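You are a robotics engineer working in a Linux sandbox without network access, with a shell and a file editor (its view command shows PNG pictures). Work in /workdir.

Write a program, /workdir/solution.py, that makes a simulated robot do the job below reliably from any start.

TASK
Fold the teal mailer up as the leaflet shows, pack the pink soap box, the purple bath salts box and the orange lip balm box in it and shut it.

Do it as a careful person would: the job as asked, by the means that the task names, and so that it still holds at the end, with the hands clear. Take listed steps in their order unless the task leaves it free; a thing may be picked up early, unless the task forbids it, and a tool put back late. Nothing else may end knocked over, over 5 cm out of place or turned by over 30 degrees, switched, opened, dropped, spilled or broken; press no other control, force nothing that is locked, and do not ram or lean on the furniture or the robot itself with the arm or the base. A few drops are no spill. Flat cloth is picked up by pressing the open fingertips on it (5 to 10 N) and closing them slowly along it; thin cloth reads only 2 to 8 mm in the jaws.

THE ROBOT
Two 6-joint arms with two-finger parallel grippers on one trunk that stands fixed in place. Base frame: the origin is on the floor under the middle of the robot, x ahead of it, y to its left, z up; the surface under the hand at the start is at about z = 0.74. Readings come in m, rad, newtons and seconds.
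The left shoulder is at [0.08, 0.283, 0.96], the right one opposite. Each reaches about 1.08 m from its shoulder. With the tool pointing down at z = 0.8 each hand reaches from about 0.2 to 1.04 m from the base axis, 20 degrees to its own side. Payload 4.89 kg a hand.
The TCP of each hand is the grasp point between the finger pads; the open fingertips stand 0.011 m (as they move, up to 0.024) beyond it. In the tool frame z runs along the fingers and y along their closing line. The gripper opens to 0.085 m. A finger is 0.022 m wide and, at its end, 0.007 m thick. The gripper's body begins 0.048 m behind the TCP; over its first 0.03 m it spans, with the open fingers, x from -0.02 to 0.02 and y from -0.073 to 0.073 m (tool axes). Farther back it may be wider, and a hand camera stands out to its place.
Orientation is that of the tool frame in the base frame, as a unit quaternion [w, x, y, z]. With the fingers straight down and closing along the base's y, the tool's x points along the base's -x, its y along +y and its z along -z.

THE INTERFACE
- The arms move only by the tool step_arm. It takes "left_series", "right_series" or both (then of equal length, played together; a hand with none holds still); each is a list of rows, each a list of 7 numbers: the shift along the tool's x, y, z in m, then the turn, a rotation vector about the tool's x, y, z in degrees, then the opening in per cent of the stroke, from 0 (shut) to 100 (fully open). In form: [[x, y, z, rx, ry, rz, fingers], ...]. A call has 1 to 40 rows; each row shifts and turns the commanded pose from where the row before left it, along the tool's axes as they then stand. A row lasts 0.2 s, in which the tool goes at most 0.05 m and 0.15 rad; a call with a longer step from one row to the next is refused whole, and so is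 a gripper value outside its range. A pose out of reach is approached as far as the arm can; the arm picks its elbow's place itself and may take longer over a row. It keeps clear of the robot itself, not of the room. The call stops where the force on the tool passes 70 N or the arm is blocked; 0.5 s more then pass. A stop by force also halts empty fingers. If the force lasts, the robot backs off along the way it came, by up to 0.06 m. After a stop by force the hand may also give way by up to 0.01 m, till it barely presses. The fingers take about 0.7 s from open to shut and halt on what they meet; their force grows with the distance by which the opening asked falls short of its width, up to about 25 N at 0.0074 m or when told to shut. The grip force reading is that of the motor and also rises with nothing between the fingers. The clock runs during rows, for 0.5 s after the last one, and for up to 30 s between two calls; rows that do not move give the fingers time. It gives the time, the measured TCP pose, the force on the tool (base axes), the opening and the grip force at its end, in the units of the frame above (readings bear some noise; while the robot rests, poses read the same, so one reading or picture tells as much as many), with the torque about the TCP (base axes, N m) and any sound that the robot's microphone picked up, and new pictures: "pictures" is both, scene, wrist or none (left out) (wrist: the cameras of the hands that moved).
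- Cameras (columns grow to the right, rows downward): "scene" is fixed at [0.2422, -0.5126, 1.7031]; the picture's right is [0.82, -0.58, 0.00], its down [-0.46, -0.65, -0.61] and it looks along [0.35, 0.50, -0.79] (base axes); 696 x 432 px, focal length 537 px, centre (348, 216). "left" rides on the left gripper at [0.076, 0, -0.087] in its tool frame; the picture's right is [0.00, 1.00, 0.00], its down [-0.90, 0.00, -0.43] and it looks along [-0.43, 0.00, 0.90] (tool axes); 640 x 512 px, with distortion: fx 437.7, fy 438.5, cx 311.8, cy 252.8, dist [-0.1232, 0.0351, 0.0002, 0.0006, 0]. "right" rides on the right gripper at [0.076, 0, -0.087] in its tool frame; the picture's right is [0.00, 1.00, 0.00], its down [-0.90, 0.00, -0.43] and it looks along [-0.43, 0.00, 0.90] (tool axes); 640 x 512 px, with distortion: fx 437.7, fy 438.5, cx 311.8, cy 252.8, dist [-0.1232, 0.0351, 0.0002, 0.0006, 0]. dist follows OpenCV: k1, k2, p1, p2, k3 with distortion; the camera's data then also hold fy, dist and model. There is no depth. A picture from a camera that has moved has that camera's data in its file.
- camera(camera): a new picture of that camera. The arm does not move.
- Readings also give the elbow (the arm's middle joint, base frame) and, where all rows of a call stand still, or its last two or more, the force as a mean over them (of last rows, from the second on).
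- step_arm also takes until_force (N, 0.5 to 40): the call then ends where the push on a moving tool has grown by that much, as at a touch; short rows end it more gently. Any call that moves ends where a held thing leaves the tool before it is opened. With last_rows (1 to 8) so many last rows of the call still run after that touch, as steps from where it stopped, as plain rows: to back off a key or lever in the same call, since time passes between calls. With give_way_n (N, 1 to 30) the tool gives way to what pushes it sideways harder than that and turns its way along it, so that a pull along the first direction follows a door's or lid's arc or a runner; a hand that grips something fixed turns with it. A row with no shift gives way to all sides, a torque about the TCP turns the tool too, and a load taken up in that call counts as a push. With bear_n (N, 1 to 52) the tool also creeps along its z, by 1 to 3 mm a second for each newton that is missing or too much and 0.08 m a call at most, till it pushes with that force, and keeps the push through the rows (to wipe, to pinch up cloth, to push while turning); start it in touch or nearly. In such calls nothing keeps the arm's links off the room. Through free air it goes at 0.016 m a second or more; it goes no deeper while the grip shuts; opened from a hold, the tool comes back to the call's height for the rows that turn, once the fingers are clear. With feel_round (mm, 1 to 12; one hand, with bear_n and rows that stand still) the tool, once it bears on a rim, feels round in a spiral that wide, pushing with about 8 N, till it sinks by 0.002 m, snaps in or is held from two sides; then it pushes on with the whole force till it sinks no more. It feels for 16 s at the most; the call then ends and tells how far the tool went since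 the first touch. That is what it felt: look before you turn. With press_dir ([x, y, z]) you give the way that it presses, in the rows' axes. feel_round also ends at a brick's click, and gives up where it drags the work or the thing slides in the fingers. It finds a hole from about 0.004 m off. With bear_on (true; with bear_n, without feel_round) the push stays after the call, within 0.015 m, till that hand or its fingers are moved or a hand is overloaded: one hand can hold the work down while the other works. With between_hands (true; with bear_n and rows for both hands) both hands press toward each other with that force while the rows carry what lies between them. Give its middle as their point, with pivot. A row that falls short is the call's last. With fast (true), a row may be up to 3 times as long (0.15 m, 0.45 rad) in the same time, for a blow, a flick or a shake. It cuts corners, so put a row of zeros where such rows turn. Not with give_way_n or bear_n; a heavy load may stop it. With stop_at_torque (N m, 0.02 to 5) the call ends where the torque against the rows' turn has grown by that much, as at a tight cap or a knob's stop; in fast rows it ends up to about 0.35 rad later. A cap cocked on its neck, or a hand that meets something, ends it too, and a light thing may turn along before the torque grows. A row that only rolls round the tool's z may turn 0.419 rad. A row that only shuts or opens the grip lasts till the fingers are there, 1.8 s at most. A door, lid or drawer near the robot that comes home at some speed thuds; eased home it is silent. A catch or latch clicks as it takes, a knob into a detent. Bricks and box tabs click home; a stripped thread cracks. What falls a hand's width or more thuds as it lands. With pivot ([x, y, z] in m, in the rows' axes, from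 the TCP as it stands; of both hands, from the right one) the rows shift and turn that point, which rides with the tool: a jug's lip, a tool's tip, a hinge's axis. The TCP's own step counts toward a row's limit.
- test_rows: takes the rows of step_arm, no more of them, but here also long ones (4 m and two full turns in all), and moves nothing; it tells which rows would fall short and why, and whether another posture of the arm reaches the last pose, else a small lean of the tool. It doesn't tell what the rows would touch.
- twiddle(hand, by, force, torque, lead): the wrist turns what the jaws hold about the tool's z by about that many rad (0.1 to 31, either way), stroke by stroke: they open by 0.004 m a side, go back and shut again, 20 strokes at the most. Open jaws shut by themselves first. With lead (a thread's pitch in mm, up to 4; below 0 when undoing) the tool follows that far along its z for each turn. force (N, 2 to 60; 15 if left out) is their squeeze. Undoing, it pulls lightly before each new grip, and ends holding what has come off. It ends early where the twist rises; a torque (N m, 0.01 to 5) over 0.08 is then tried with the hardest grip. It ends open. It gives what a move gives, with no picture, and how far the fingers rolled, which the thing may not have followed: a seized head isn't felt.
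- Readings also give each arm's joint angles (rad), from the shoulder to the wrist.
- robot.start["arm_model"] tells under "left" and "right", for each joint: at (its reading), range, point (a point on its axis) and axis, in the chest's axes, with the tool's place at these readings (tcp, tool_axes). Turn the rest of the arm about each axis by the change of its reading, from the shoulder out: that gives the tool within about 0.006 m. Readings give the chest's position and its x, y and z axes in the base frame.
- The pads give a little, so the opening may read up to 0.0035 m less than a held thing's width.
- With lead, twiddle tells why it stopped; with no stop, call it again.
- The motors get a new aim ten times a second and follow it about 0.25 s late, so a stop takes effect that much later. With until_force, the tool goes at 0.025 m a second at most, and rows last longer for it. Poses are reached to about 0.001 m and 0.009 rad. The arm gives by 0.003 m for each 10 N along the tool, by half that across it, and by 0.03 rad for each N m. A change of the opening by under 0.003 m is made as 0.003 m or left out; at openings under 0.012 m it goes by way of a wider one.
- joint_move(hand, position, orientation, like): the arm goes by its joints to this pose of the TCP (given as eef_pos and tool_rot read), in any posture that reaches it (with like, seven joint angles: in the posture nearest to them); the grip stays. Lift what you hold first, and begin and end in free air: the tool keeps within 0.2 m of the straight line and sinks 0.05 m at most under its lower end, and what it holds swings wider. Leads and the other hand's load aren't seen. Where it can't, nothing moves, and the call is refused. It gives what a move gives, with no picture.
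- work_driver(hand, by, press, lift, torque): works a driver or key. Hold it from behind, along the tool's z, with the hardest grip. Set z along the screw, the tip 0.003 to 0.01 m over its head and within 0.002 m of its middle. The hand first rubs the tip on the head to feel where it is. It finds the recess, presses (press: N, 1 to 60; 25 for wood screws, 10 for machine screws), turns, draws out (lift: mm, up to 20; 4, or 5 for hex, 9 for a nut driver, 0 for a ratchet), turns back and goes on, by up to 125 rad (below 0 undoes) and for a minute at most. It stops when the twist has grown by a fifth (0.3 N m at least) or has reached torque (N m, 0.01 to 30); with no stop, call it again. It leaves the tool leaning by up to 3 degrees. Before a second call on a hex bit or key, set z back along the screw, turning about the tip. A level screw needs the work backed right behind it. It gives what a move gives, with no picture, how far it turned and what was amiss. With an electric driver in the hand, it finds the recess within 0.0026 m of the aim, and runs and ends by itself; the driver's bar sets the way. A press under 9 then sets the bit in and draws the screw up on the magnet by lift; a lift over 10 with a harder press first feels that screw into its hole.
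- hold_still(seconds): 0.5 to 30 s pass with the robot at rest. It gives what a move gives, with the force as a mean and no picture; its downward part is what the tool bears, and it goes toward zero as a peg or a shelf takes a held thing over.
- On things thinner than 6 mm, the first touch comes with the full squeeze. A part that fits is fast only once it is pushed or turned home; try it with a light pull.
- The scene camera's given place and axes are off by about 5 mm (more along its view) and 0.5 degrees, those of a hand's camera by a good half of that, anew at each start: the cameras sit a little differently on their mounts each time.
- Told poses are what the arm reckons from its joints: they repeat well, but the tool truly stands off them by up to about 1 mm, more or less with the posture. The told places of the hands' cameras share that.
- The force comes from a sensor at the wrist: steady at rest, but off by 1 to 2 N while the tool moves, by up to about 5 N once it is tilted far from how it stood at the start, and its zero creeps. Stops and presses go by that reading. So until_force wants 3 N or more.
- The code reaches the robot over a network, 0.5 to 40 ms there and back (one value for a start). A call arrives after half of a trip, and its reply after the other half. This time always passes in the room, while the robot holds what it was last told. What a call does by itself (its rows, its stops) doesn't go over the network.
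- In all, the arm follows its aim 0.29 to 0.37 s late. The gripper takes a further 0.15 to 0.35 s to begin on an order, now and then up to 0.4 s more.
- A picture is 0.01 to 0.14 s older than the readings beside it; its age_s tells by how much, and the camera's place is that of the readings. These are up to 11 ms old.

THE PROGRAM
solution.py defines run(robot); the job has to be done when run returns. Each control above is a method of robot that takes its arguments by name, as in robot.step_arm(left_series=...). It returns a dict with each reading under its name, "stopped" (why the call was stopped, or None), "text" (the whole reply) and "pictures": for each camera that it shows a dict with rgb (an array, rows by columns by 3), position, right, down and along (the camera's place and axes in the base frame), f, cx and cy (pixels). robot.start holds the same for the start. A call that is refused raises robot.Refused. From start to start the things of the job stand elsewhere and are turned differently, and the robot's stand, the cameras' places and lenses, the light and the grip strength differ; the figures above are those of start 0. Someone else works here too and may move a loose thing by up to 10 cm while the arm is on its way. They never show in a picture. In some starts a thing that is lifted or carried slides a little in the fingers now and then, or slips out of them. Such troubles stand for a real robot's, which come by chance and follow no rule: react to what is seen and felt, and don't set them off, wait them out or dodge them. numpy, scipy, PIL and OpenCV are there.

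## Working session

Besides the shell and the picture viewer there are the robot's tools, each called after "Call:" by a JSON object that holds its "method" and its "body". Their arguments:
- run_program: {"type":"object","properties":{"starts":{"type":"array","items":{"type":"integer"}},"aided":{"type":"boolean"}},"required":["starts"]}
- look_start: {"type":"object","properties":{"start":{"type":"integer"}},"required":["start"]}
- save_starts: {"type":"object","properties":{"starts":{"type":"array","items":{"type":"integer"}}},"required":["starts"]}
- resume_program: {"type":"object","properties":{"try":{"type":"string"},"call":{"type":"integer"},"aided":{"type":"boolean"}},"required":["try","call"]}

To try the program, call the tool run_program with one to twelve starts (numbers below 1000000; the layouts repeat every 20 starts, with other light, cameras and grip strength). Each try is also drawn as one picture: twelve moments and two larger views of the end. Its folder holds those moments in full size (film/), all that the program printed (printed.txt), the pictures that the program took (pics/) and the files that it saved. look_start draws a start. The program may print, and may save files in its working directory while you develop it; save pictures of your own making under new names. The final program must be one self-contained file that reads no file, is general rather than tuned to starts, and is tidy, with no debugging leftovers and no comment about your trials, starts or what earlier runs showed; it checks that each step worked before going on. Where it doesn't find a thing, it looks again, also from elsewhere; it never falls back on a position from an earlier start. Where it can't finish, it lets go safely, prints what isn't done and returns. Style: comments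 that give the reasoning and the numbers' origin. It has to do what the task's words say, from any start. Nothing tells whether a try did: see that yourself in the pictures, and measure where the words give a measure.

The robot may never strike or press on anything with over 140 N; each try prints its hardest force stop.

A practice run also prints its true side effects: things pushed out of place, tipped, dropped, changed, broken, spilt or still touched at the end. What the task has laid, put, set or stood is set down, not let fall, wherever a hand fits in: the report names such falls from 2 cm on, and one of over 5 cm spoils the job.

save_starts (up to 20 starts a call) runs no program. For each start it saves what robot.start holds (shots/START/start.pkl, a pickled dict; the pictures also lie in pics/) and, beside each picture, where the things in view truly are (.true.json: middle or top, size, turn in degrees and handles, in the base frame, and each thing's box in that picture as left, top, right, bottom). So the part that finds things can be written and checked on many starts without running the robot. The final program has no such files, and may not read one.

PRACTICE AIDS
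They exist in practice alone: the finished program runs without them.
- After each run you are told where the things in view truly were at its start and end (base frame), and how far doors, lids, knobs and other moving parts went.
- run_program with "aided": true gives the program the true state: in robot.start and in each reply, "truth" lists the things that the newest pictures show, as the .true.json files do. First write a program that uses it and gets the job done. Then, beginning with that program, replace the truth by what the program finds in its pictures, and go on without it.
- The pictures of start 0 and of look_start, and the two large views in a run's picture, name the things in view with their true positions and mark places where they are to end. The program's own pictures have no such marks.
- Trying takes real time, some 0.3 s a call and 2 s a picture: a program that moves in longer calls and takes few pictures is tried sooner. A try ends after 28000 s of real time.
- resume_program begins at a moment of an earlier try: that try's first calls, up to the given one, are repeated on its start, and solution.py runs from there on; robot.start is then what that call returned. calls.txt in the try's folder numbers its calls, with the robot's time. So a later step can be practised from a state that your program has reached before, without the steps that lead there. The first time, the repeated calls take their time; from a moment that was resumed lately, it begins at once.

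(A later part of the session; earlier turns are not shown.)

```bash
cd /workdir; sed -n '/    def find_mailer/,/    def hindrance/p' src/6_job.py | sed '/    def bring_to/,/    def drag/d' | head -c 29500
```

```text
    def find_mailer(self, views, span, spin):
        self.free |= set(self.expected) & set(HINGES)
        state = follow_mailer(self.state, self.expected, self.free, views, span, spin)
        if state:
            self.state, self.expected, self.views = state, {}, views
        return bool(state)

    def find_box(self, name, views, around, span):
        found = find_item(ITEMS[name], views, self.state, around, span)
        if found is not None:
            self.loose[name] = found
        return found is not None

    def calibrate(self):
        """A camera that sits off its told place sees the blank move as the hand rolls. Fitting one
        blank to pictures at three rolls tells how each camera sits."""
        views = []
        for roll in (180, 90, 270):
            targets = {hand: carried(np.array([150 * SIDE[hand], 50, 0]), pose_of(self.state)) for hand in SIDE}
            views += self.pictures({hand: (target, target + turn(Z, roll) @ (120, 0, 390))
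                                    for hand, target in targets.items()})
        state = fit_edges(self.state, {**POSE_SPREAD, **MOUNT_SPREAD}, views, mailer_outline, (12, 8, 5, 3, 2, 2))
        if on_teal(state, views) > 0.85 and np.linalg.norm(pose_of(state) - pose_of(self.state)) < 12:
            self.state, self.calibrated = state, True

    # -------------------------------------------------------------- making room

    def work_places(self):
        """Where the mailer is to lie, its front toward the robot. For the front wall a finger rides
        on the table 145 mm before it; for the back wall the arm has to get behind the flap; for the
        side walls the left arm, which stands 520 mm out from the middle, has to clear the room's wall."""
        table = self.table
        x = max(450, table.front + 145)
        places = np.array([(x, 110, -90), (x, 110, -90) if x < 510 else (max(510, table.front + 45), 160, -90),
                           (min(x, max(560, table.front + 100)), table.wall - 560, -90)])
        for place in places[:2]:
            place[1] += max(range(0, 121, 15), key=lambda by: min(
                20, table.clearance(carried(EDGE_PLACE, place + (0, by, 0))).min()))
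        return places

    def is_at(self, place, far=20, askew=7):
        off = pose_of(self.state) - place
        return np.hypot(*off[:2]) < far and abs(nearest(off[2], 0, 360)) < askew

    @staticmethod
    def swept(points, route):
        """The places that points of the mailer's frame pass on its way through these poses."""
        return np.vstack([carried(points, a + share * (b - a)) for a, b in zip(route, route[1:])
                          for share in np.linspace(0, 1, 2 + int(np.linalg.norm((b - a) * (1, 1, 4)) / 20))])[:, :2]

    def route_to(self, place):
        """Poses on the way there: straight, or by a spot with room to turn the blank round."""
        start = pose_of(self.state)
        goal = np.array([*place[:2], nearest(place[2], start[2], 360)])
        routes = [[start, goal]]
        if abs(goal[2] - start[2]) > 35:
            for spot in grid(self.table.front + np.arange(130, 420, 40), self.table.wall - np.arange(280, 481, 40), [0]):
                routes.append([start, *([*(spot - turn(Z, yaw) @ GRIP_POINT)[:2], yaw] for yaw in (start[2], goal[2])), goal])

        def cost(route):
            squeeze = max(0, 25 + ORBIT - self.table.clearance(self.swept(EDGE_PLACE[::2], route)).min())
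            return 40 * squeeze + 30 * len(route) + np.linalg.norm(np.diff(route, axis=0)[:, :2], axis=1).sum()

        return min(map(np.array, routes), key=cost)

        """Press the open fingers on the card, which slides more easily on the table than under them."""
        hands, start = self.hands, pose_of(self.state)
        spin = nearest(place[2] - start[2], 0, 360)
        if self.state['back wall'] < 30:
            point, width, axes = GRIP_POINT, STROKE, tool(170 - spin / 2)
        else:
            point, width, axes = np.array([0, -5, CARD]), 70, turn(Z, start[2]) @ tool(-90, 0, -18)     # under the flap
        here, there = carried(point, start), carried(point, place)
        self.step_aside(RIGHT)
        hands.move(LEFT, [Pose(here - 140 * axes[:, 2] + 140 * Z, axes, width), Pose(here - 140 * axes[:, 2])])
        hands.move(LEFT, [Pose(here + 3 * Z - gap * axes[:, 2]) for gap in (18, 10, 3)])
        hands.press(LEFT, 20)
        self.expected = dict(zip(('x', 'y', 'yaw'), (*place[:2], start[2] + spin)))
        # The table grips the card further out than the fingers do, so the card only turns with them while
        # it slides, 4.5 mm for each degree. Where the way is shorter than that, the hand circles on it.
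        length = np.linalg.norm(there - here)
        laps = np.ceil((4.5 * abs(spin) - length) / (2 * np.pi * ORBIT)) if 3 * abs(spin) > length else 0
        way, first = [], hands.tip(LEFT)
        for share in steps(0, 1, 1 / max(1, abs(spin) / 3, 14 * laps)):
            circling = ORBIT * min(1, 4 * laps * share, 4 * laps * (1 - share)) * turn(Z, 360 * laps * share) @ U
            # The card lags behind the fingers by a tenth to a fifth.
            way.append(Pose(first + 1.15 * (there - here) * share + circling, turn(Z, 1.1 * spin * share) @ axes))
        hands.move(LEFT, way, step=9)
        hands.move(LEFT, hands.rising(LEFT, 0) + [Pose(way[-1].tip - 140 * way[-1].axes[:, 2])])

    def pull(self, place):
        """The finished tray is stiff enough to be taken along by its front wall."""
        hands, start = self.hands, pose_of(self.state)
        change = np.array([*place[:2], nearest(place[2], start[2], 360)]) - start
        self.pinch_front(LEFT, Pose(np.array([200, -60, 290]), tool(-90)))
        tip, axes = hands.tip(LEFT), hands.aim[LEFT][1]
        hands.work_in()
        self.expected = dict(zip(('x', 'y', 'yaw'), start + change))
        hands.move(LEFT, [Pose(carried(tip, start + share * change), turn(Z, share * change[2]) @ axes)
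                          for share in steps(0, 1, 0.1)], step=10)
        hands.work_in(*start + change)
        self.release_front(LEFT)

    # -------------------------------------------------------------- folding

    def scoop(self, hand, swing, legs):
        """Flat card leaves no room for a finger under it. So the fingertips ride on the table, press on
        the cut edge and carry it up by friction; the crease keeps a little of that. legs: (angle, N)."""
        hands, start = self.hands, swing.against_edge(0) + 4 * swing.outward
        hands.move(hand, [Pose(start + 40 * Z, tool(swing.camera), 0)] + [Pose(start + z * Z) for z in (14, 7, 3)], step=30)
        hands.press(hand, 5, rows=9)       # half a millimetre higher, the fingertips would ride over the card
        hands.press(hand, legs[0][1] + 1, rows=8 if legs[0][1] > 10 else 14, direction=-swing.outward, stay=False)
        angle = 0
        for goal, force in legs:
            off = hands.tip(hand) - swing.against_edge(angle)
            hands.move(hand, [Pose(swing.against_edge(a) + off) for a in steps(angle, goal, 3)], bear=(force, -swing.outward))
            angle = goal
        hands.move(hand, [Pose(swing.against_edge(a) + (2 + 0.2 * (angle - a)) * swing.outward) for a in steps(angle, 5, 6)])

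    def get_under(self, hand, swing, keys, angle):
        """Come down with the panel's edge between the fingers, and close in on it."""
        outside, here = swing.outside(keys, angle), self.hands.tip(hand)
        above = max(swing.edge(angle, 0)[2] + 25, outside.tip[2] + 25)
        self.hands.move(hand, [Pose(here + max(above - here[2], 0) * Z), outside._replace(tip=outside.tip * (1, 1, 0) + above * Z),
                               outside, swing.under_edge(keys, angle)])

    def bend(self, hand, swing, keys, start, end, rest):
        """Turn a panel from start to end by its edge, and follow it back till it has come to rest."""
        hands = self.hands
        self.get_under(hand, swing, keys, start)
        hands.move(hand, swing.arc(keys, start, end, 3))
        hands.wait(3)
        outside = swing.outside(keys, rest)
        hands.move(hand, swing.arc(keys, end, rest, 6) + [outside, Pose(outside.tip + 55 * Z)])

    def fold_front(self):
        hands, angle = self.hands, self.state['front wall']
        self.expected = {'front wall': 78}
        # The holder leans back out of the wall's way; far out on the table only the left arm can.
        hand, holder = (LEFT, RIGHT) if self.state['x'] < 560 else (RIGHT, LEFT)
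        side, holding = SIDE[hand], tool(90, 0, 25)
        swing = Swing(np.array([22 * side, -56.5, 0]), -V, 65, -90 + 90 * side)
        hands.move_both({hand: [Pose(np.array([120 * side, -110, 290]), tool(swing.camera), 0),
                                Pose(np.array([22 * side, -135, 110]))],
                         holder: [Pose(np.array([-90 * side, 20, 290]), tool(90), STROKE),
                                  Pose(np.array([0, 25, 80]), holding)]})
        hands.hold(holder, np.array([0, 20, CARD]), holding, STROKE, brace=-3)
        if angle < 9:
            self.scoop(hand, swing, [(38, 12)])
        # Beyond 142 degrees the ears' feet would meet the side panels.
        keys = [(8, 30, 5, 30), (20, 30, 13, 30), (55, 30, 16, 30), (90, 30, 16, 28), (142, 42, 16, 24)]
        self.bend(hand, swing, keys, max(8, angle - 4), 142, 66)

    def back_lever(self, state, wing):
        """The back wall is turned with the lid as a lever: by the flap's edge, or by the left wing's
        edge right beside the flap, which strains the lid's crease less. Gives the swing and its angle."""
        bends = np.cumsum([state['back wall'], state['lid'], state['flap']])
        edge = np.dot((65, 99.5, 0) if wing else (65, Lid.LENGTH, Lid.FLAP), np.c_[cos(bends), sin(bends)])
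        return Swing(np.array([-103 * wing, 56.5, 0]), V, np.hypot(*edge) - 1, -180), bearing(edge)

    def fold_back(self):
        """In two goes: the hand that holds the floor has to make way before the wall comes over it."""
        hands, state = self.hands, self.state
        keys = [(4, 22, 12, 60), (15, 22, 20, 60), (36, 20, 20, 50), (90, 10, 18, 50), (150, 0, 18, 50)]
        lever, angle = self.back_lever(state, wing=True)
        hands.move_both({LEFT: [Pose(np.array([-190, 60, 290]), tool(-180), 0), Pose(np.array([-190, 260, 240]))],
                         RIGHT: [Pose(np.array([90, -20, 290]), tool(-90), 70)]})
        if state['back wall'] > 30:
            self.expected = {'back wall': 79}
            hands.move(RIGHT, [Pose(np.array([180, 0, 150]), tool(0, 20), STROKE)])
            hands.hold(RIGHT, np.array([180, 0, CARD]), tool(0, 20), STROKE)
            return self.bend(LEFT, lever, keys, angle - 4, 151, 68)
        self.expected = {'back wall': 43, 'lid': 3, 'flap': 14}
        if self.back_lever(state, wing=False)[1] < 2.5:
            hands.move(RIGHT, [Pose(np.array([0, 160, 100]), tool(-90, 0, -20), STROKE)])
            hands.hold(RIGHT, np.array([0, 160, CARD]), tool(-90, 0, -20), STROKE, brace=3)
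            hands.move(LEFT, [Pose(np.array([-100, 310, 120])), Pose(np.array([0, 300, 60]))])
            self.scoop(LEFT, Swing(231 * V, V, Lid.FLAP, -180), [(42, 12)])
            hands.move(RIGHT, hands.rising(RIGHT, 60))
            state = {**state, 'flap': 15}
        hands.move(RIGHT, [Pose(np.array([0, -18, 75]), tool(-90, 0, -12), 70)])
        hands.hold(RIGHT, np.array([0, -5, CARD]), tool(-90, 0, -12), 70)
        if angle < 12:              # three creases spring back by 14 degrees each before one keeps anything
            flap, start = self.back_lever(state, wing=False)
            self.bend(LEFT, flap, keys, max(start - 3, 3.8), 48 + angle, 12)
        self.bend(LEFT, lever, keys, max(angle - 4, 6), 86, 32)

    def hold_floor(self, holder, start):
        """One hand holds the floor from its own side, while the other one waits at start. Once a side is
        locked, the front and back walls stand upright, and only the shut fingers fit between them."""
        side, (place, width) = SIDE[holder], (30, 0) if holder in self.locked else (38, 24)
        axes = tool(-90 + 90 * side, 18 * side, -3)
        self.hands.move_both({holder: [Pose(np.array([90 * side, -45, 290]), axes, width), Pose(np.array([70 * side, -30, 180])),
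                                       Pose(np.array([(place + 14) * side, -16, 70]))],
                              OTHER[holder]: [Pose(np.array([-200 * side, -45, 290]), start.axes, 0), start]})
        self.hands.hold(holder, np.array([place * side, 0, CARD]), axes, width)
        self.look_again(OTHER[holder])

    def open_ears(self, hand):
        return [] if hand in self.locked else [end for end in ('back', 'front') if self.state[f'{hand} {end} ear'] < 66]

    def fold_ears(self, hand):
        hands, side, ends = self.hands, SIDE[hand], self.open_ears(hand)
        self.expected = {f'{hand} {end} ear': 80 for end in ends}
        self.hold_floor(OTHER[hand], Pose(np.array([190 * side, -30, 150]), tool(-90 + 90 * side)))
        for name in ends:
            end, wall = (1 if name == 'back' else -1), np.clip(self.state[name + ' wall'], 76, 90)
            way = [ear_pose(side, end, wall, angle) for angle in np.linspace(-15 if end > 0 else -28, 146, 13)]
            tip, axes, _ = way[0]
            if end > 0:
                hands.move(hand, [Pose(np.array([175 * side, 20, 70]), axes, 0)])
                hands.move(hand, [Pose(np.array([170 * side, tip[1], 45]))] + way, step=15)
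            else:
                hands.move(hand, [Pose(np.array([135 * side, -60, 100]), axes, 0)])
                hands.move(hand, [Pose(tip + 50 * Z)] + way, step=15)
            hands.wait(3)
            back_off = [ear_pose(side, end, wall, angle) for angle in (110, 70)]
            hands.move(hand, back_off + [Pose(back_off[-1].tip + (45 * side, -10 * end, 60))])

    def lift_outer_wall(self, hand, outer, rolled):
        """An inner crease that has been bent far is too soft to lift the outer wall by a push.
        Pinched between the fingers, the inner wall takes the outer one along all the same."""
        hands, side, slope = self.hands, SIDE[hand], max(outer + rolled, 65)
        above = pinch_pose(side, outer, outer + rolled, 40, 80)
        hands.move(hand, [above._replace(tip=above.tip + 30 * Z), above, pinch_pose(side, outer, outer + rolled, 40),
                          pinch_pose(side, outer, slope, 14)], step=15)
        hands.grip(hand, 0)
        hands.move(hand, [pinch_pose(side, angle, np.interp(angle, (outer, 60), (slope, 98)), 0) for angle in steps(outer, 88, 4)])
        hands.move(hand, [pinch_pose(side, angle, 98, 0) for angle in steps(88, 50, 8)])
        hands.grip(hand, 30)
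        hands.move(hand, [pinch_pose(side, 50, 98, 30, 85), Pose(np.array([190 * side, 0, 140]), width=0)])

    def raise_side(self, hand, outer, rolled):
        """Stand the outer wall up, with the inner finger on the inner wall. Gives that one's angle."""
        hands, side = self.hands, SIDE[hand]
        if outer + rolled < 24:
            swing = Swing(161.7 * side * U, side * U, 67, -90)
            hands.move(hand, [Pose(np.array([235 * side, 0, 80]))])
            if outer + rolled < 9:      # more than 8 N on the flat panels would buckle them upward at a crease
                self.scoop(hand, swing, [(15, 8), (38, 12)])
            keys = [(8, 25, 5, 30), (22, 25, 7, 30), (45, 25, 15, 30)]
            self.bend(hand, swing, keys, max(8, outer + rolled - 4), 76, 22)
            outer, rolled = 0, 33
        elif outer < 30 and rolled > 42:
            self.lift_outer_wall(hand, outer, rolled)
            outer = 48
        if rolled > 82:                 # it has been rolled before, and swings under the inner finger by itself
            outside = backing_pose(side, outer, 9)
            way, rolled = [backing_pose(side, angle) for angle in steps(outer, 91, 3.5)], 115
        else:
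            outer, curls = min(outer, RAISED - 3), np.linspace(max(rolled, 33 - outer), max(rolled + 18, CURL), 9)
            way, rolled = [raise_pose(side, outer, angle) for angle in curls], curls[-1]
            way += [raise_pose(side, angle, rolled) for angle in steps(outer, RAISED, 3.5)]
            outside = way[0]._replace(tip=way[0].tip + 26 * side * U)
        hands.move(hand, [outside._replace(tip=outside.tip + 70 * Z), outside])
        hands.move(hand, way, step=8)
        if self.card_at(hand, grid(side * np.arange(125, 146, 5), np.arange(-45, -14, 10), [CARD])):
            raise Blocked('the outer wall has stayed down')
        return rolled

    def fold_side(self, hand):
        """Raise the outer wall, roll the inner wall over the ears and press its tabs into the floor."""
        hands, side, holder = self.hands, SIDE[hand], OTHER[hand]
        outer, top, inner = (self.state[f'{hand} {name}'] for name in SIDE_PANELS[:3])
        self.expected = {f'{hand} {name}': angle for name, angle in zip(SIDE_PANELS, (outer, top, max(inner, 45 - top)))}
        self.hold_floor(holder, Pose(np.array([220 * side, 0, 170]), tool(-90)))
        rolled = self.raise_side(hand, outer, top + inner)
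        self.expected = {**{f'{hand} {name}': 90 for name in SIDE_PANELS}, 'front wall': 89, 'back wall': 88}
        hands.clicked = False
        try:
            for _ in range(3):
                hands.move(hand, [roll_pose(side, angle) for angle in steps(rolled, 133, 5)])
                if holder not in self.locked:
                    self.hold_ears(holder)
                self.press_home(hand)
                if hands.clicked:
                    break
                rolled = 160
        finally:                    # a wall that springs against both fingers would take the mailer up with them
            hands.grip(hand, STROKE)
            hands.move(hand, [side_pose(side, (side * hands.tip(hand)[0], height), 0, STROKE) for height in (60, 110)], step=12)
        self.look()
        # A wall that is not held by its tabs springs back to about 50 degrees.
        if self.state[hand + ' outer wall'] > 78 and (hands.clicked or outer > 78):
            self.locked.add(hand)
            held = {f'{hand} {name}': 90 for name in SIDE_PANELS}
            if holder in self.locked:
                held.update({'front wall': 89.5, 'back wall': 89.5})
            self.state.update(held)
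            self.free -= set(held)

    def hold_ears(self, hand):
        """The front and back walls lean out, which lifts their ears into the way of the wall top. Two
        fingers on the other two ears draw both walls in until the ears stand on the floor, at 92 degrees.
        Then they give back 4, since beyond 91 the walls themselves are in the wall top's way."""
        hands, side = self.hands, SIDE[hand]
        walls = np.clip([self.state['front wall'], self.state['back wall']], 60, 84)
        first = chamfer_pose(side, *walls)
        hands.move(hand, hands.rising(hand, 60) + [Pose(np.array([70 * side, -10, 130]), first.axes, first.width)]
                   + [Pose(first.tip + z * Z) for z in (35, 9, 5)])
        hands.press(hand, 14, rows=6)
        sunk = (hands.tip(hand) - first.tip) * Z
        poses = [chamfer_pose(side, *walls + share * (97 - walls)) for share in steps(0, 1, 4 / (194 - walls.sum()))]
        poses += [chamfer_pose(side, angle, angle) for angle in (95, 93, 93)]
        for pose in poses:          # one call each, since the fingers follow their orders late
            hands.move(hand, [pose._replace(tip=pose.tip + sunk)])

    def press_home(self, hand):
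        """Finish the roll and pinch the two walls together, which puts the tabs over their slots. The
        palm then presses the wall top down; against the friction that takes up to 50 N."""
        hands, side, holder = self.hands, SIDE[hand], OTHER[hand]
        hands.move(hand, [roll_pose(side, angle) for angle in steps(133, 172, 3)]
                   + [side_pose(side, (88, 24), 0, 13, PALM_LEAN), side_pose(side, (90, 24), 0, 5, PALM_LEAN), Pose()])
        hands.move(holder, hands.rising(holder, 100) + [Pose(np.array([-150 * side, -40, 180]))])
        hands.grip(hand, 13)        # the mailer is free now, and lines itself up with the fingers
        hands.grip(hand, 5)
        if 7.5 < hands.opening(hand) < 12.5:    # three layers of card; wider, the wall top sits on an ear
            for force in (35, 51, 51, 51):
                hands.press(hand, force, rows=7)
                if hands.clicked and force > 50:
                    break
        hands.grip(hand, 24)
        hands.move(hand, [Pose(hands.tip(hand, felt=True) + 12 * lid_dir(PALM_LEAN))], step=10)

    # -------------------------------------------------------------- the boxes

    def hindrance(self, hand, pose, name):
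```

```bash
cd /workdir; sed -n '/    def find_inside/,$p' src/6_job.py; grep -n -i "trial\|start [0-9]\|earlier\|debug\|TODO\|truth\|open(\|pickle" solution.py; python3 -m pyflakes solution.py 2>&1 | head; awk 'length>130' solution.py | wc -l
```

```text
    def find_inside(self, name):
        pose = pose_of(self.state)
        found = find_item(ITEMS[name], self.views, self.state, pose[:2], 90)
        if found is not None:
            u, v, _ = np.array([*(found[:2] - pose[:2]), 0]) @ turn(Z, pose[2])
            if abs(u) < 80 and abs(v) < 45:
                self.packed[name] = np.array([u, v, found[2] - pose[2]])
                self.loose.pop(name, None)
        return name in self.packed

    # -------------------------------------------------------------- shutting the lid

    def pinch_front(self, holder, start):
        """One hand takes the front wall between its fingers, while the other one waits at start."""
        hands, side, v = self.hands, SIDE[holder], -56.5 - 45 * cos(self.state['front wall'])
        hands.move_both({holder: [Pose(np.array([90 * side, v - 25, 290]), tool(-90 + 90 * side, 20 * side), 24),
                                  Pose(np.array([70 * side, v - 25, 130]))],
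                         OTHER[holder]: [Pose(start.tip * (1, 1, 0) + 290 * Z, start.axes, 0), start]})
        hands.move(holder, [Pose(np.array([44 * side, v, 80])), Pose(np.array([32 * side, v, 46]))], step=25)
        hands.grip(holder, 0)

    def release_front(self, holder):
        """Leave toward the robot, or the fingers' linkage would brush a wing."""
        self.hands.grip(holder, 24)
        tip, side = self.hands.tip(holder), SIDE[holder]
        self.hands.move(holder, [Pose(tip + (10 * side, 0, 30)), Pose(tip + (20 * side, -35, 60))])

    def fold_wing(self, hand):
        """A wing under 82 degrees would land on the side wall; up to 95 does no harm."""
        hands, side, lid = self.hands, SIDE[hand], Lid(self.state)
        self.expected = {hand + ' wing': 90}
        self.pinch_front(OTHER[hand], Pose(np.array([230 * side, -20, 150]), tool(-90 + 120 * side)))
        first = lid.wing_pose(side, -22)
        hands.move(hand, [Pose(np.array([230 * side, first.tip[1] + 10, 140]), first.axes), first]
                   + [lid.wing_pose(side, angle) for angle in steps(-22, 160, 8)])
        hands.wait(3)
        hands.move(hand, [lid.wing_pose(side, angle) for angle in steps(160, 65, 16)] + [Pose(np.array([200 * side, -30, 150]))])
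        self.release_front(OTHER[hand])

    def fold_flap(self):
        hands, lid, angle = self.hands, Lid(self.state), self.state['flap']
        self.expected = {'flap': 55}
        edge = lid.flap_pose(angle).tip
        self.pinch_front(RIGHT, Pose(np.array([-160, 0, 290]), tool(-90)))
        hands.move(LEFT, [Pose(edge + 35 * Z), Pose(edge + 4 * Z)])
        hands.move(LEFT, [Pose(edge - 6 * Z)], step=3)
        hands.move(LEFT, [lid.flap_pose(a) for a in steps(angle + 12, 112, 4)])
        back_off = [lid.flap_pose(a) for a in steps(112, 55, 14)]
        hands.move(LEFT, back_off + [Pose(back_off[-1].tip + 40 * Z)])
        self.release_front(RIGHT)

    def hold_right_wall(self, start):
        """The right hand presses on the wall top beside the lid, while the left one waits at start."""
        holding = tool(0, 25)
        self.hands.move_both({LEFT: [start._replace(tip=np.array([-80, -40, 300]))],
                              RIGHT: [Pose(np.array([170, -60, 290]), holding, 24), Pose(np.array([150, -35, 130]))]})
        self.hands.hold(RIGHT, np.array([98.5, -30, 64]), holding, 24, force=20)

    def raise_lid(self):
        """A lid that has come down without shutting is bent back by the flap's edge, to begin again."""
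        lid, keys = Lid(self.state), [(0, 40, 10, STROKE), (60, 30, 16, 60), (110, 20, 16, 40)]
        lever = (lid.edge - lid.hinge)[1:] * (-1, 1)
        swing, angle = Swing(lid.hinge - 10 * U - CARD / 2 * Z, -V, np.hypot(*lever), -180), bearing(lever)
        self.expected = {'lid': 8}
        self.hold_right_wall(swing.outside(keys, angle - 4))
        self.bend(LEFT, swing, keys, angle - 4, angle + lid.angle + 45, angle + lid.angle - 25)
        self.hands.move(RIGHT, self.hands.rising(RIGHT, 90))

    def shut_lid(self):
        """The flap has to be bent to 122 degrees to pass inside the front wall. Once its edge is 20 mm in,
        the front finger lets go and the rear one presses the lid down; the wings and the flap hold it."""
        hands, lid, flap = self.hands, Lid(self.state), self.state['flap'] - 5
        self.expected = {'lid': 89, 'flap': 90, 'left wing': 89, 'right wing': 89}
        first = lid.press_pose(55, 22, 70) if lid.tucked else lid.corner_pose(lid.angle, flap, radius=40, slack=10)
        self.hold_right_wall(first)
        hands.move(LEFT, [Pose(first.tip + 70 * Z), Pose(first.tip + 30 * Z), first])
        if not lid.tucked:
            hands.move(LEFT, [lid.corner_pose(lid.angle, a, 0, np.interp(a, (50, 110), (40, 36)), np.interp(a, (100, 112), (10, 0)))
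                              for a in steps(flap, 112, 6.5)])
            hands.move(LEFT, [lid.corner_pose(a, np.interp(a, (0, 40), (112, 122)), np.interp(a, (0, 60), (0, 30)),
                                              np.interp(a, (55, 72), (36, 28))) for a in steps(lid.angle, 72, 3.5)])
            hands.move(LEFT, [lid.press_pose(73, 22, 42, 80)])
        hands.move(LEFT, [lid.press_pose(a, np.interp(a, (74, 88), (22, 15)), 70) for a in steps(73, 92, 2)])
        hands.wait(3)
        hands.move(LEFT, [Pose(hands.tip(LEFT) + 30 * Z)], step=8)
        hands.move(RIGHT, hands.rising(RIGHT, 90))
        hands.wait(4)               # a lid that is going to creep open has time to show it


def run(robot):
    job, left_to_do = Job(robot), []
    try:
        job.survey()
        left_to_do = job.stages()
        while left_to_do:
            job.work_through(left_to_do[0])
            left_to_do.pop(0)
        print('The mailer is folded, packed and shut.')
    except (GiveUp, robot.Refused) as why:
        job.withdraw()
        undone = [step.name for stage in left_to_do for step in stage if not step.done()]
        print(f'Stopped: {why}. Not done: {", ".join(undone) or "the whole job"}.')
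298:            trial = changed(by)
299:            return np.concatenate([((view.project(place(trial), trial) - target) * normal).sum(1)
328:    return (lambda trial: folded(panel_frames(trial), panels, flat)), along, 0.4 * ~fluting[shows]
403:            trial = {**start, **{name: start[name] + count * step for name, step in move.items()}}
404:            lid_sunk = trial['back wall'] + trial['lid'] > max(182, start['back wall'] + start['lid'])
405:            if count and not lid_sunk and all(-20 < trial[name] < 115 for name in move if name in HINGES):
406:                score = agreement(trial, views)
408:                    state, best = trial, score
481:        def placed(trial, points=place):
482:            return points @ turn(Z, trial['yaw']).T + (trial['x'], trial['y'], trial['z'])
486:        return (lambda trial: placed(trial, place[shows])), along[shows] @ axes.T, None
python3.13: No module named pyflakes
5
```

Call:
{"method": "run_program", "body": {"starts": [100,101,102,105,107,108,109,111,112,114,115,118], "aided": false}}

```text
start 100: the program ran to its end; ended at 845 s after 369 calls; force stops 0; side effects: none; picture: runs/070_start100/film.png
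truly, at the start (base frame, m): teal mailer middle [0.478, 0.18, 0.741], turned -87.0 degrees; pink soap box middle [0.616, 0.372, 0.75], turned 18.0 degrees; teal mailer inside top [0.482, 0.18, 0.743], turned -87.0 degrees; purple bath salts box middle [0.638, -0.033, 0.749], turned -104.0 degrees; orange lip balm box middle [0.736, -0.009, 0.749], turned 108.0 degrees; teal mailer right inner wall middle [0.489, -0.017, 0.741], turned to 0.0 degrees (shut 90.0, open 0.0); teal mailer right wall top middle [0.487, 0.018, 0.741], turned to 0.0 degrees (shut 90.0, open 0.0); teal mailer left outer wall middle [0.471, 0.306, 0.741], turned to -0.0 degrees (shut 90.0, open 0.0); teal mailer left wall top middle [0.469, 0.342, 0.741], turned to 0.0 degrees (shut 90.0, open 0.0); teal mailer right outer wall middle [0.485, 0.054, 0.741], turned to -0.0 degrees (shut 90.0, open 0.0); teal mailer left inner wall middle [0.467, 0.377, 0.741], turned to 0.0 degrees (shut 90.0, open 0.0); teal mailer right back ear middle [0.572, 0.07, 0.741], turned to 0.0 degrees (shut 90.0, open 0.0); teal mailer left front ear middle [0.384, 0.29, 0.741], turned to -0.0 degrees (shut 90.0, open 0.0); teal mailer left back ear middle [0.559, 0.3, 0.741], turned to 0.0 degrees (shut 90.0, open 0.0); teal mailer right lid wing middle [0.66, 0.084, 0.741], turned to 0.0 degrees (shut 90.0, open 0.0); teal mailer right front ear middle [0.397, 0.06, 0.741], turned to -0.0 degrees (shut 90.0, open 0.0)
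truly, at the end (base frame, m): teal mailer middle [0.457, 0.031, 0.741], turned -91.0 degrees; teal mailer left wall top middle [0.459, 0.121, 0.806], turned to 93.4 degrees (shut 90.0, open 0.0); teal mailer right wall top middle [0.455, -0.059, 0.806], turned to 93.5 degrees (shut 90.0, open 0.0); teal mailer lid middle [0.457, 0.031, 0.806], turned to 89.7 degrees (shut 90.0, open 0.0); teal mailer left lid wing middle [0.459, 0.113, 0.782], turned to 89.4 degrees (shut 90.0, open 0.0); teal mailer right lid wing middle [0.456, -0.051, 0.782], turned to 89.1 degrees (shut 90.0, open 0.0); teal mailer left front ear middle [0.427, 0.122, 0.773], turned to 89.5 degrees (shut 90.0, open 0.0); teal mailer right front ear middle [0.424, -0.058, 0.773], turned to 89.5 degrees (shut 90.0, open 0.0); teal mailer left inner wall middle [0.459, 0.118, 0.774], turned to 85.9 degrees (shut 90.0, open 0.0); teal mailer right inner wall middle [0.455, -0.055, 0.774], turned to 85.8 degrees (shut 90.0, open 0.0); teal mailer left outer wall middle [0.459, 0.125, 0.774], turned to 89.6 degrees (shut 90.0, open 0.0); teal mailer right outer wall middle [0.455, -0.062, 0.774], turned to 89.6 degrees (shut 90.0, open 0.0); teal mailer tuck flap middle [0.403, 0.032, 0.776], turned to 89.9 degrees (shut 90.0, open 0.0); teal mailer front wall middle [0.4, 0.032, 0.774], turned to 89.2 degrees (shut 90.0, open 0.0); teal mailer back wall middle [0.513, 0.03, 0.774], turned to 91.1 degrees (shut 90.0, open 0.0)
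truly, parts that move: teal mailer right inner wall turns from 90 (shut) to 0 (open) degrees: 0 at the start, 0 to 121.2 on the way, 85.8 at the end; teal mailer right wall top turns from 90 (shut) to 0 (open) degrees: 0 at the start, -0.4 to 95 on the way, 93.5 at the end; teal mailer left outer wall turns from 90 (shut) to 0 (open) degrees: -0 at the start, -0 to 90.4 on the way, 89.6 at the end; teal mailer left wall top turns from 90 (shut) to 0 (open) degrees: 0 at the start, 0 to 94.6 on the way, 93.4 at the end; teal mailer right outer wall turns from 90 (shut) to 0 (open) degrees: -0 at the start, -0 to 95.5 on the way, 89.6 at the end; teal mailer left inner wall turns from 90 (shut) to 0 (open) degrees: 0 at the start, 0 to 105.6 on the way, 85.9 at the end; teal mailer right back ear turns from 90 (shut) to 0 (open) degrees: 0 at the start, -6.2 to 141.2 on the way, 89.5 at the end; teal mailer left front ear turns from 90 (shut) to 0 (open) degrees: -0 at the start, -3.2 to 147.2 on the way, 89.5 at the end
bring the mailer into reach: stopped in row 4 (right hand): the held thing left the tool; the commanded pose is now the measured one
The mailer is folded, packed and shut.

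start 101: the program ran to its end; ended at 865 s after 374 calls; force stops 0; side effects: none; picture: runs/070_start101/film.png
truly, at the start (base frame, m): teal mailer middle [0.543, 0.226, 0.741], turned -89.0 degrees; pink soap box middle [0.663, 0.489, 0.75], turned -115.0 degrees; teal mailer inside top [0.547, 0.226, 0.743], turned -89.0 degrees; purple bath salts box middle [0.595, -0.054, 0.749], turned -119.0 degrees; orange lip balm box middle [0.777, -0.031, 0.749], turned -44.0 degrees; teal mailer left front ear middle [0.453, 0.339, 0.741], turned to -0.0 degrees (shut 90.0, open 0.0); teal mailer left outer wall middle [0.54, 0.352, 0.741], turned to -0.0 degrees (shut 90.0, open 0.0); teal mailer left wall top middle [0.539, 0.388, 0.741], turned to 0.0 degrees (shut 90.0, open 0.0); teal mailer front wall middle [0.454, 0.224, 0.741], turned to 0.0 degrees (shut 90.0, open 0.0); teal mailer left inner wall middle [0.538, 0.423, 0.741], turned to 0.0 degrees (shut 90.0, open 0.0); teal mailer left back ear middle [0.628, 0.343, 0.741], turned to 0.0 degrees (shut 90.0, open 0.0); teal mailer right inner wall middle [0.548, 0.029, 0.741], turned to 0.0 degrees (shut 90.0, open 0.0); teal mailer back wall middle [0.632, 0.228, 0.741], turned to -0.0 degrees (shut 90.0, open 0.0); teal mailer right front ear middle [0.458, 0.109, 0.741], turned to -0.0 degrees (shut 90.0, open 0.0); teal mailer right wall top middle [0.547, 0.064, 0.741], turned to 0.0 degrees (shut 90.0, open 0.0); teal mailer right outer wall middle [0.546, 0.1, 0.741], turned to -0.0 degrees (shut 90.0, open 0.0)
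truly, at the end (base frame, m): teal mailer middle [0.479, 0.032, 0.741], turned -83.0 degrees; teal mailer left wall top middle [0.469, 0.122, 0.806], turned to 93.0 degrees (shut 90.0, open 0.0); teal mailer right wall top middle [0.49, -0.057, 0.806], turned to 93.7 degrees (shut 90.0, open 0.0); teal mailer lid middle [0.479, 0.032, 0.806], turned to 89.3 degrees (shut 90.0, open 0.0); teal mailer left lid wing middle [0.47, 0.114, 0.782], turned to 89.1 degrees (shut 90.0, open 0.0); teal mailer right lid wing middle [0.489, -0.05, 0.782], turned to 89.0 degrees (shut 90.0, open 0.0); teal mailer left inner wall middle [0.469, 0.118, 0.774], turned to 86.3 degrees (shut 90.0, open 0.0); teal mailer left outer wall middle [0.468, 0.125, 0.774], turned to 89.6 degrees (shut 90.0, open 0.0); teal mailer right front ear middle [0.458, -0.061, 0.773], turned to 89.5 degrees (shut 90.0, open 0.0); teal mailer tuck flap middle [0.425, 0.026, 0.777], turned to 90.3 degrees (shut 90.0, open 0.0); teal mailer right inner wall middle [0.489, -0.054, 0.774], turned to 85.6 degrees (shut 90.0, open 0.0); teal mailer right outer wall middle [0.49, -0.061, 0.774], turned to 89.6 degrees (shut 90.0, open 0.0); teal mailer front wall middle [0.423, 0.026, 0.774], turned to 89.3 degrees (shut 90.0, open 0.0); teal mailer back wall middle [0.535, 0.039, 0.774], turned to 91.0 degrees (shut 90.0, open 0.0)
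truly, parts that move: teal mailer left front ear turns from 90 (shut) to 0 (open) degrees: -0 at the start, -5.4 to 146.2 on the way, 89.5 at the end; teal mailer left outer wall turns from 90 (shut) to 0 (open) degrees: -0 at the start, -0 to 90.4 on the way, 89.6 at the end; teal mailer left wall top turns from 90 (shut) to 0 (open) degrees: 0 at the start, 0 to 94.5 on the way, 93 at the end; teal mailer front wall turns from 90 (shut) to 0 (open) degrees: 0 at the start, 0 to 137.5 on the way, 89.3 at the end; teal mailer left inner wall turns from 90 (shut) to 0 (open) degrees: 0 at the start, 0 to 109.5 on the way, 86.3 at the end; teal mailer left back ear turns from 90 (shut) to 0 (open) degrees: 0 at the start, -1.1 to 142.3 on the way, 89.5 at the end; teal mailer right inner wall turns from 90 (shut) to 0 (open) degrees: 0 at the start, 0 to 122 on the way, 85.6 at the end; teal mailer back wall turns from 90 (shut) to 0 (open) degrees: -0 at the start, -0 to 91 on the way, 91 at the end
The mailer is folded, packed and shut.

start 102: the program ran to its end; ended at 965 s after 424 calls; force stops 0; side effects: none; picture: runs/070_start102/film.png
truly, at the start (base frame, m): teal mailer middle [0.511, 0.193, 0.741], turned -93.0 degrees; pink soap box middle [0.622, 0.479, 0.75], turned 167.0 degrees; teal mailer inside top [0.515, 0.192, 0.743], turned -93.0 degrees; purple bath salts box middle [0.717, -0.006, 0.749], turned -40.0 degrees; orange lip balm box middle [0.665, -0.091, 0.749], turned 6.0 degrees; teal mailer left inner wall middle [0.52, 0.389, 0.741], turned to 0.0 degrees (shut 90.0, open 0.0); teal mailer left wall top middle [0.519, 0.354, 0.741], turned to 0.0 degrees (shut 90.0, open 0.0); teal mailer left outer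 wall middle [0.517, 0.318, 0.741], turned to -0.0 degrees (shut 90.0, open 0.0); teal mailer left front ear middle [0.429, 0.312, 0.741], turned to -0.0 degrees (shut 90.0, open 0.0); teal mailer left back ear middle [0.604, 0.303, 0.741], turned to 0.0 degrees (shut 90.0, open 0.0); teal mailer right inner wall middle [0.502, -0.004, 0.741], turned to 0.0 degrees (shut 90.0, open 0.0); teal mailer left lid wing middle [0.692, 0.29, 0.741], turned to 0.0 degrees (shut 90.0, open 0.0); teal mailer right wall top middle [0.503, 0.031, 0.741], turned to 0.0 degrees (shut 90.0, open 0.0); teal mailer right outer wall middle [0.505, 0.067, 0.741], turned to -0.0 degrees (shut 90.0, open 0.0); teal mailer front wall middle [0.422, 0.197, 0.741], turned to 0.0 degrees (shut 90.0, open 0.0); teal mailer right back ear middle [0.593, 0.074, 0.741], turned to 0.0 degrees (shut 90.0, open 0.0)
truly, at the end (base frame, m): teal mailer middle [0.542, -0.005, 0.741], turned -84.0 degrees; teal mailer left wall top middle [0.533, 0.084, 0.806], turned to 94.0 degrees (shut 90.0, open 0.0); teal mailer right wall top middle [0.551, -0.095, 0.806], turned to 92.9 degrees (shut 90.0, open 0.0); teal mailer lid middle [0.543, -0.005, 0.806], turned to 89.2 degrees (shut 90.0, open 0.0); teal mailer left lid wing middle [0.534, 0.077, 0.782], turned to 89.0 degrees (shut 90.0, open 0.0); teal mailer right lid wing middle [0.551, -0.087, 0.782], turned to 89.0 degrees (shut 90.0, open 0.0); teal mailer right front ear middle [0.52, -0.098, 0.773], turned to 89.5 degrees (shut 90.0, open 0.0); teal mailer left inner wall middle [0.534, 0.081, 0.774], turned to 85.4 degrees (shut 90.0, open 0.0); teal mailer left outer wall middle [0.533, 0.088, 0.774], turned to 89.6 degrees (shut 90.0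, open 0.0); teal mailer tuck flap middle [0.489, -0.011, 0.777], turned to 90.5 degrees (shut 90.0, open 0.0); teal mailer right inner wall middle [0.551, -0.091, 0.774], turned to 86.5 degrees (shut 90.0, open 0.0); teal mailer right outer wall middle [0.552, -0.098, 0.774], turned to 89.6 degrees (shut 90.0, open 0.0); teal mailer front wall middle [0.486, -0.011, 0.774], turned to 89.3 degrees (shut 90.0, open 0.0); teal mailer back wall middle [0.598, 0.0, 0.774], turned to 91.0 degrees (shut 90.0, open 0.0)
truly, parts that move: teal mailer left inner wall turns from 90 (shut) to 0 (open) degrees: 0 at the start, -5.6 to 100.7 on the way, 85.4 at the end; teal mailer left wall top turns from 90 (shut) to 0 (open) degrees: 0 at the start, 0 to 94.9 on the way, 94 at the end; teal mailer left outer wall turns from 90 (shut) to 0 (open) degrees: -0 at the start, -0 to 90.2 on the way, 89.6 at the end; teal mailer left front ear turns from 90 (shut) to 0 (open) degrees: -0 at the start, -6 to 147.2 on the way, 89.5 at the end; teal mailer left back ear turns from 90 (shut) to 0 (open) degrees: 0 at the start, -1 to 141.5 on the way, 89.5 at the end; teal mailer right inner wall turns from 90 (shut) to 0 (open) degrees: 0 at the start, 0 to 121.3 on the way, 86.5 at the end; teal mailer left lid wing turns from 90 (shut) to 0 (open) degrees: 0 at the start, -1.5 to 154 on the way, 89 at the end; teal mailer right wall top turns from 90 (shut) to 0 (open) degrees: 0 at the start, -0.4 to 94.4 on the way, 92.9 at the end
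lock the left wall: the outer wall has stayed down
The mailer is folded, packed and shut.

start 105: the program ran to its end; ended at 857 s after 380 calls; force stops 0; side effects: none; picture: runs/070_start105/film.png
truly, at the start (base frame, m): teal mailer middle [0.351, 0.2, 0.741], turned -85.0 degrees; pink soap box middle [0.664, 0.374, 0.75], turned 19.0 degrees; teal mailer inside top [0.355, 0.2, 0.743], turned -85.0 degrees; purple bath salts box middle [0.5, -0.055, 0.749], turned -2.0 degrees; orange lip balm box middle [0.58, -0.154, 0.749], turned -36.0 degrees; teal mailer right lid wing middle [0.536, 0.11, 0.741], turned to 0.0 degrees (shut 90.0, open 0.0); teal mailer right back ear middle [0.448, 0.093, 0.741], turned to 0.0 degrees (shut 90.0, open 0.0); teal mailer right inner wall middle [0.368, 0.004, 0.741], turned to 0.0 degrees (shut 90.0, open 0.0); teal mailer left back ear middle [0.428, 0.322, 0.741], turned to 0.0 degrees (shut 90.0, open 0.0); teal mailer left lid wing middle [0.518, 0.321, 0.741], turned to 0.0 degrees (shut 90.0, open 0.0); teal mailer right wall top middle [0.365, 0.039, 0.741], turned to 0.0 degrees (shut 90.0, open 0.0); teal mailer left inner wall middle [0.334, 0.396, 0.741], turned to 0.0 degrees (shut 90.0, open 0.0); mailer leaflet middle [0.743, -0.278, 0.873], turned -88.0 degrees; teal mailer left wall top middle [0.337, 0.361, 0.741], turned to 0.0 degrees (shut 90.0, open 0.0); teal mailer right outer wall middle [0.362, 0.075, 0.741], turned to -0.0 degrees (shut 90.0, open 0.0); teal mailer left outer wall middle [0.34, 0.326, 0.741], turned to -0.0 degrees (shut 90.0, open 0.0)
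truly, at the end (base frame, m): teal mailer middle [0.441, 0.018, 0.741], turned -86.0 degrees; teal mailer left wall top middle [0.434, 0.108, 0.806], turned to 93.1 degrees (shut 90.0, open 0.0); teal mailer right wall top middle [0.448, -0.072, 0.806], turned to 93.2 degrees (shut 90.0, open 0.0); teal mailer lid middle [0.441, 0.018, 0.806], turned to 89.2 degrees (shut 90.0, open 0.0); teal mailer left lid wing middle [0.435, 0.101, 0.782], turned to 89.0 degrees (shut 90.0, open 0.0); teal mailer right lid wing middle [0.447, -0.064, 0.782], turned to 89.0 degrees (shut 90.0, open 0.0); teal mailer right front ear middle [0.416, -0.074, 0.773], turned to 89.5 degrees (shut 90.0, open 0.0); teal mailer left inner wall middle [0.434, 0.104, 0.774], turned to 86.2 degrees (shut 90.0, open 0.0); teal mailer right inner wall middle [0.447, -0.068, 0.774], turned to 86.2 degrees (shut 90.0, open 0.0); teal mailer left outer wall middle [0.433, 0.112, 0.774], turned to 89.6 degrees (shut 90.0, open 0.0); teal mailer tuck flap middle [0.387, 0.014, 0.777], turned to 90.5 degrees (shut 90.0, open 0.0); teal mailer right outer wall middle [0.448, -0.075, 0.774], turned to 89.6 degrees (shut 90.0, open 0.0); teal mailer front wall middle [0.384, 0.014, 0.774], turned to 89.4 degrees (shut 90.0, open 0.0); teal mailer back wall middle [0.496, 0.023, 0.774], turned to 91.0 degrees (shut 90.0, open 0.0)
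truly, parts that move: teal mailer right lid wing turns from 90 (shut) to 0 (open) degrees: 0 at the start, -2.1 to 151.7 on the way, 89 at the end; teal mailer right back ear turns from 90 (shut) to 0 (open) degrees: 0 at the start, -5.6 to 142.8 on the way, 89.5 at the end; teal mailer right inner wall turns from 90 (shut) to 0 (open) degrees: 0 at the start, 0 to 122.7 on the way, 86.2 at the end; teal mailer left back ear turns from 90 (shut) to 0 (open) degrees: 0 at the start, -1.1 to 144.7 on the way, 89.5 at the end; teal mailer left lid wing turns from 90 (shut) to 0 (open) degrees: 0 at the start, -0.7 to 155.3 on the way, 89 at the end; teal mailer right wall top turns from 90 (shut) to 0 (open) degrees: 0 at the start, -0.4 to 94.5 on the way, 93.2 at the end; teal mailer left inner wall turns from 90 (shut) to 0 (open) degrees: 0 at the start, 0 to 124.3 on the way, 86.2 at the end; teal mailer left wall top turns from 90 (shut) to 0 (open) degrees: 0 at the start, 0 to 94.5 on the way, 93.1 at the end
The mailer is folded, packed and shut.

start 107: the program ran to its end; ended at 878 s after 384 calls; force stops 0; side effects: none; picture: runs/070_start107/film.png
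truly, at the start (base frame, m): teal mailer middle [0.408, 0.163, 0.741], turned -93.0 degrees; pink soap box middle [0.625, 0.359, 0.75], turned -13.0 degrees; teal mailer inside top [0.412, 0.162, 0.743], turned -93.0 degrees; purple bath salts box middle [0.574, -0.062, 0.749], turned -116.0 degrees; orange lip balm box middle [0.615, -0.217, 0.749], turned 144.0 degrees; teal mailer left back ear middle [0.502, 0.273, 0.741], turned to 0.0 degrees (shut 90.0, open 0.0); teal mailer left lid wing middle [0.59, 0.26, 0.741], turned to 0.0 degrees (shut 90.0, open 0.0); teal mailer left inner wall middle [0.418, 0.36, 0.741], turned to 0.0 degrees (shut 90.0, open 0.0); teal mailer left wall top middle [0.416, 0.324, 0.741], turned to 0.0 degrees (shut 90.0, open 0.0); teal mailer left outer wall middle [0.415, 0.289, 0.741], turned to -0.0 degrees (shut 90.0, open 0.0); mailer leaflet middle [0.872, -0.272, 0.873], turned -89.0 degrees; teal mailer back wall middle [0.497, 0.158, 0.741], turned to -0.0 degrees (shut 90.0, open 0.0); teal mailer lid middle [0.585, 0.154, 0.741], turned to -0.0 degrees (shut 90.0, open 0.0); small folded green t-shirt middle [0.503, -0.403, 0.771], turned -89.0 degrees; teal mailer right lid wing middle [0.579, 0.048, 0.741], turned to 0.0 degrees (shut 90.0, open 0.0); teal mailer left front ear middle [0.327, 0.282, 0.741], turned to -0.0 degrees (shut 90.0, open 0.0)
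truly, at the end (base frame, m): teal mailer middle [0.446, 0.027, 0.741], turned -84.0 degrees; teal mailer left wall top middle [0.437, 0.117, 0.806], turned to 93.4 degrees (shut 90.0, open 0.0); teal mailer right wall top middle [0.456, -0.063, 0.806], turned to 93.1 degrees (shut 90.0, open 0.0); teal mailer lid middle [0.446, 0.027, 0.806], turned to 89.4 degrees (shut 90.0, open 0.0); teal mailer left lid wing middle [0.438, 0.108, 0.782], turned to 90.4 degrees (shut 90.0, open 0.0); teal mailer right lid wing middle [0.455, -0.055, 0.782], turned to 89.0 degrees (shut 90.0, open 0.0); teal mailer left front ear middle [0.405, 0.113, 0.773], turned to 89.5 degrees (shut 90.0, open 0.0); teal mailer right front ear middle [0.424, -0.066, 0.773], turned to 89.5 degrees (shut 90.0, open 0.0); teal mailer left inner wall middle [0.437, 0.113, 0.774], turned to 86.0 degrees (shut 90.0, open 0.0); teal mailer left outer wall middle [0.436, 0.12, 0.774], turned to 89.6 degrees (shut 90.0, open 0.0); teal mailer tuck flap middle [0.392, 0.021, 0.776], turned to 90.2 degrees (shut 90.0, open 0.0); teal mailer right inner wall middle [0.455, -0.059, 0.774], turned to 86.2 degrees (shut 90.0, open 0.0); teal mailer right outer wall middle [0.456, -0.066, 0.774], turned to 89.6 degrees (shut 90.0, open 0.0); teal mailer front wall middle [0.39, 0.021, 0.774], turned to 89.2 degrees (shut 90.0, open 0.0); teal mailer back wall middle [0.502, 0.033, 0.774], turned to 91.2 degrees (shut 90.0, open 0.0)
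truly, parts that move: teal mailer left back ear turns from 90 (shut) to 0 (open) degrees: 0 at the start, -1.2 to 140 on the way, 89.5 at the end; teal mailer left lid wing turns from 90 (shut) to 0 (open) degrees: 0 at the start, -1.8 to 158.1 on the way, 90.4 at the end; teal mailer left inner wall turns from 90 (shut) to 0 (open) degrees: 0 at the start, 0 to 107.6 on the way, 86 at the end; teal mailer left wall top turns from 90 (shut) to 0 (open) degrees: 0 at the start, 0 to 99.2 on the way, 93.4 at the end; teal mailer left outer wall turns from 90 (shut) to 0 (open) degrees: -0 at the start, -0 to 90.4 on the way, 89.6 at the end; teal mailer back wall turns from 90 (shut) to 0 (open) degrees: -0 at the start, -0 to 91.3 on the way, 91.2 at the end; teal mailer lid turns from 90 (shut) to 0 (open) degrees: -0 at the start, -3.1 to 89.4 on the way, 89.4 at the end; teal mailer right lid wing turns from 90 (shut) to 0 (open) degrees: 0 at the start, -2.5 to 155.6 on the way, 89 at the end
bring the mailer into reach: the fingers met something above the table
The mailer is folded, packed and shut.

start 108: the program ran to its end; ended at 936 s after 424 calls; force stops 0; side effects: none; picture: runs/070_start108/film.png
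truly, at the start (base frame, m): teal mailer middle [0.425, 0.25, 0.741], turned -84.0 degrees; pink soap box middle [0.71, 0.412, 0.75], turned -160.0 degrees; teal mailer inside top [0.429, 0.25, 0.743], turned -84.0 degrees; purple bath salts box middle [0.546, -0.004, 0.749], turned -172.0 degrees; orange lip balm box middle [0.536, -0.238, 0.749], turned -149.0 degrees; teal mailer left back ear middle [0.501, 0.373, 0.741], turned to 0.0 degrees (shut 90.0, open 0.0); teal mailer left lid wing middle [0.591, 0.372, 0.741], turned to 0.0 degrees (shut 90.0, open 0.0); teal mailer left outer wall middle [0.413, 0.375, 0.741], turned to -0.0 degrees (shut 90.0, open 0.0); teal mailer left wall top middle [0.41, 0.411, 0.741], turned to 0.0 degrees (shut 90.0, open 0.0); teal mailer left inner wall middle [0.406, 0.446, 0.741], turned to 0.0 degrees (shut 90.0, open 0.0); teal mailer back wall middle [0.514, 0.258, 0.741], turned to -0.0 degrees (shut 90.0, open 0.0); teal mailer lid middle [0.601, 0.267, 0.741], turned to -0.0 degrees (shut 90.0, open 0.0); teal mailer left front ear middle [0.327, 0.356, 0.741], turned to -0.0 degrees (shut 90.0, open 0.0); teal mailer tuck flap middle [0.684, 0.275, 0.741], turned to -0.0 degrees (shut 90.0, open 0.0); teal mailer right inner wall middle [0.444, 0.054, 0.741], turned to 0.0 degrees (shut 90.0, open 0.0); teal mailer front wall middle [0.337, 0.241, 0.741], turned to 0.0 degrees (shut 90.0, open 0.0)
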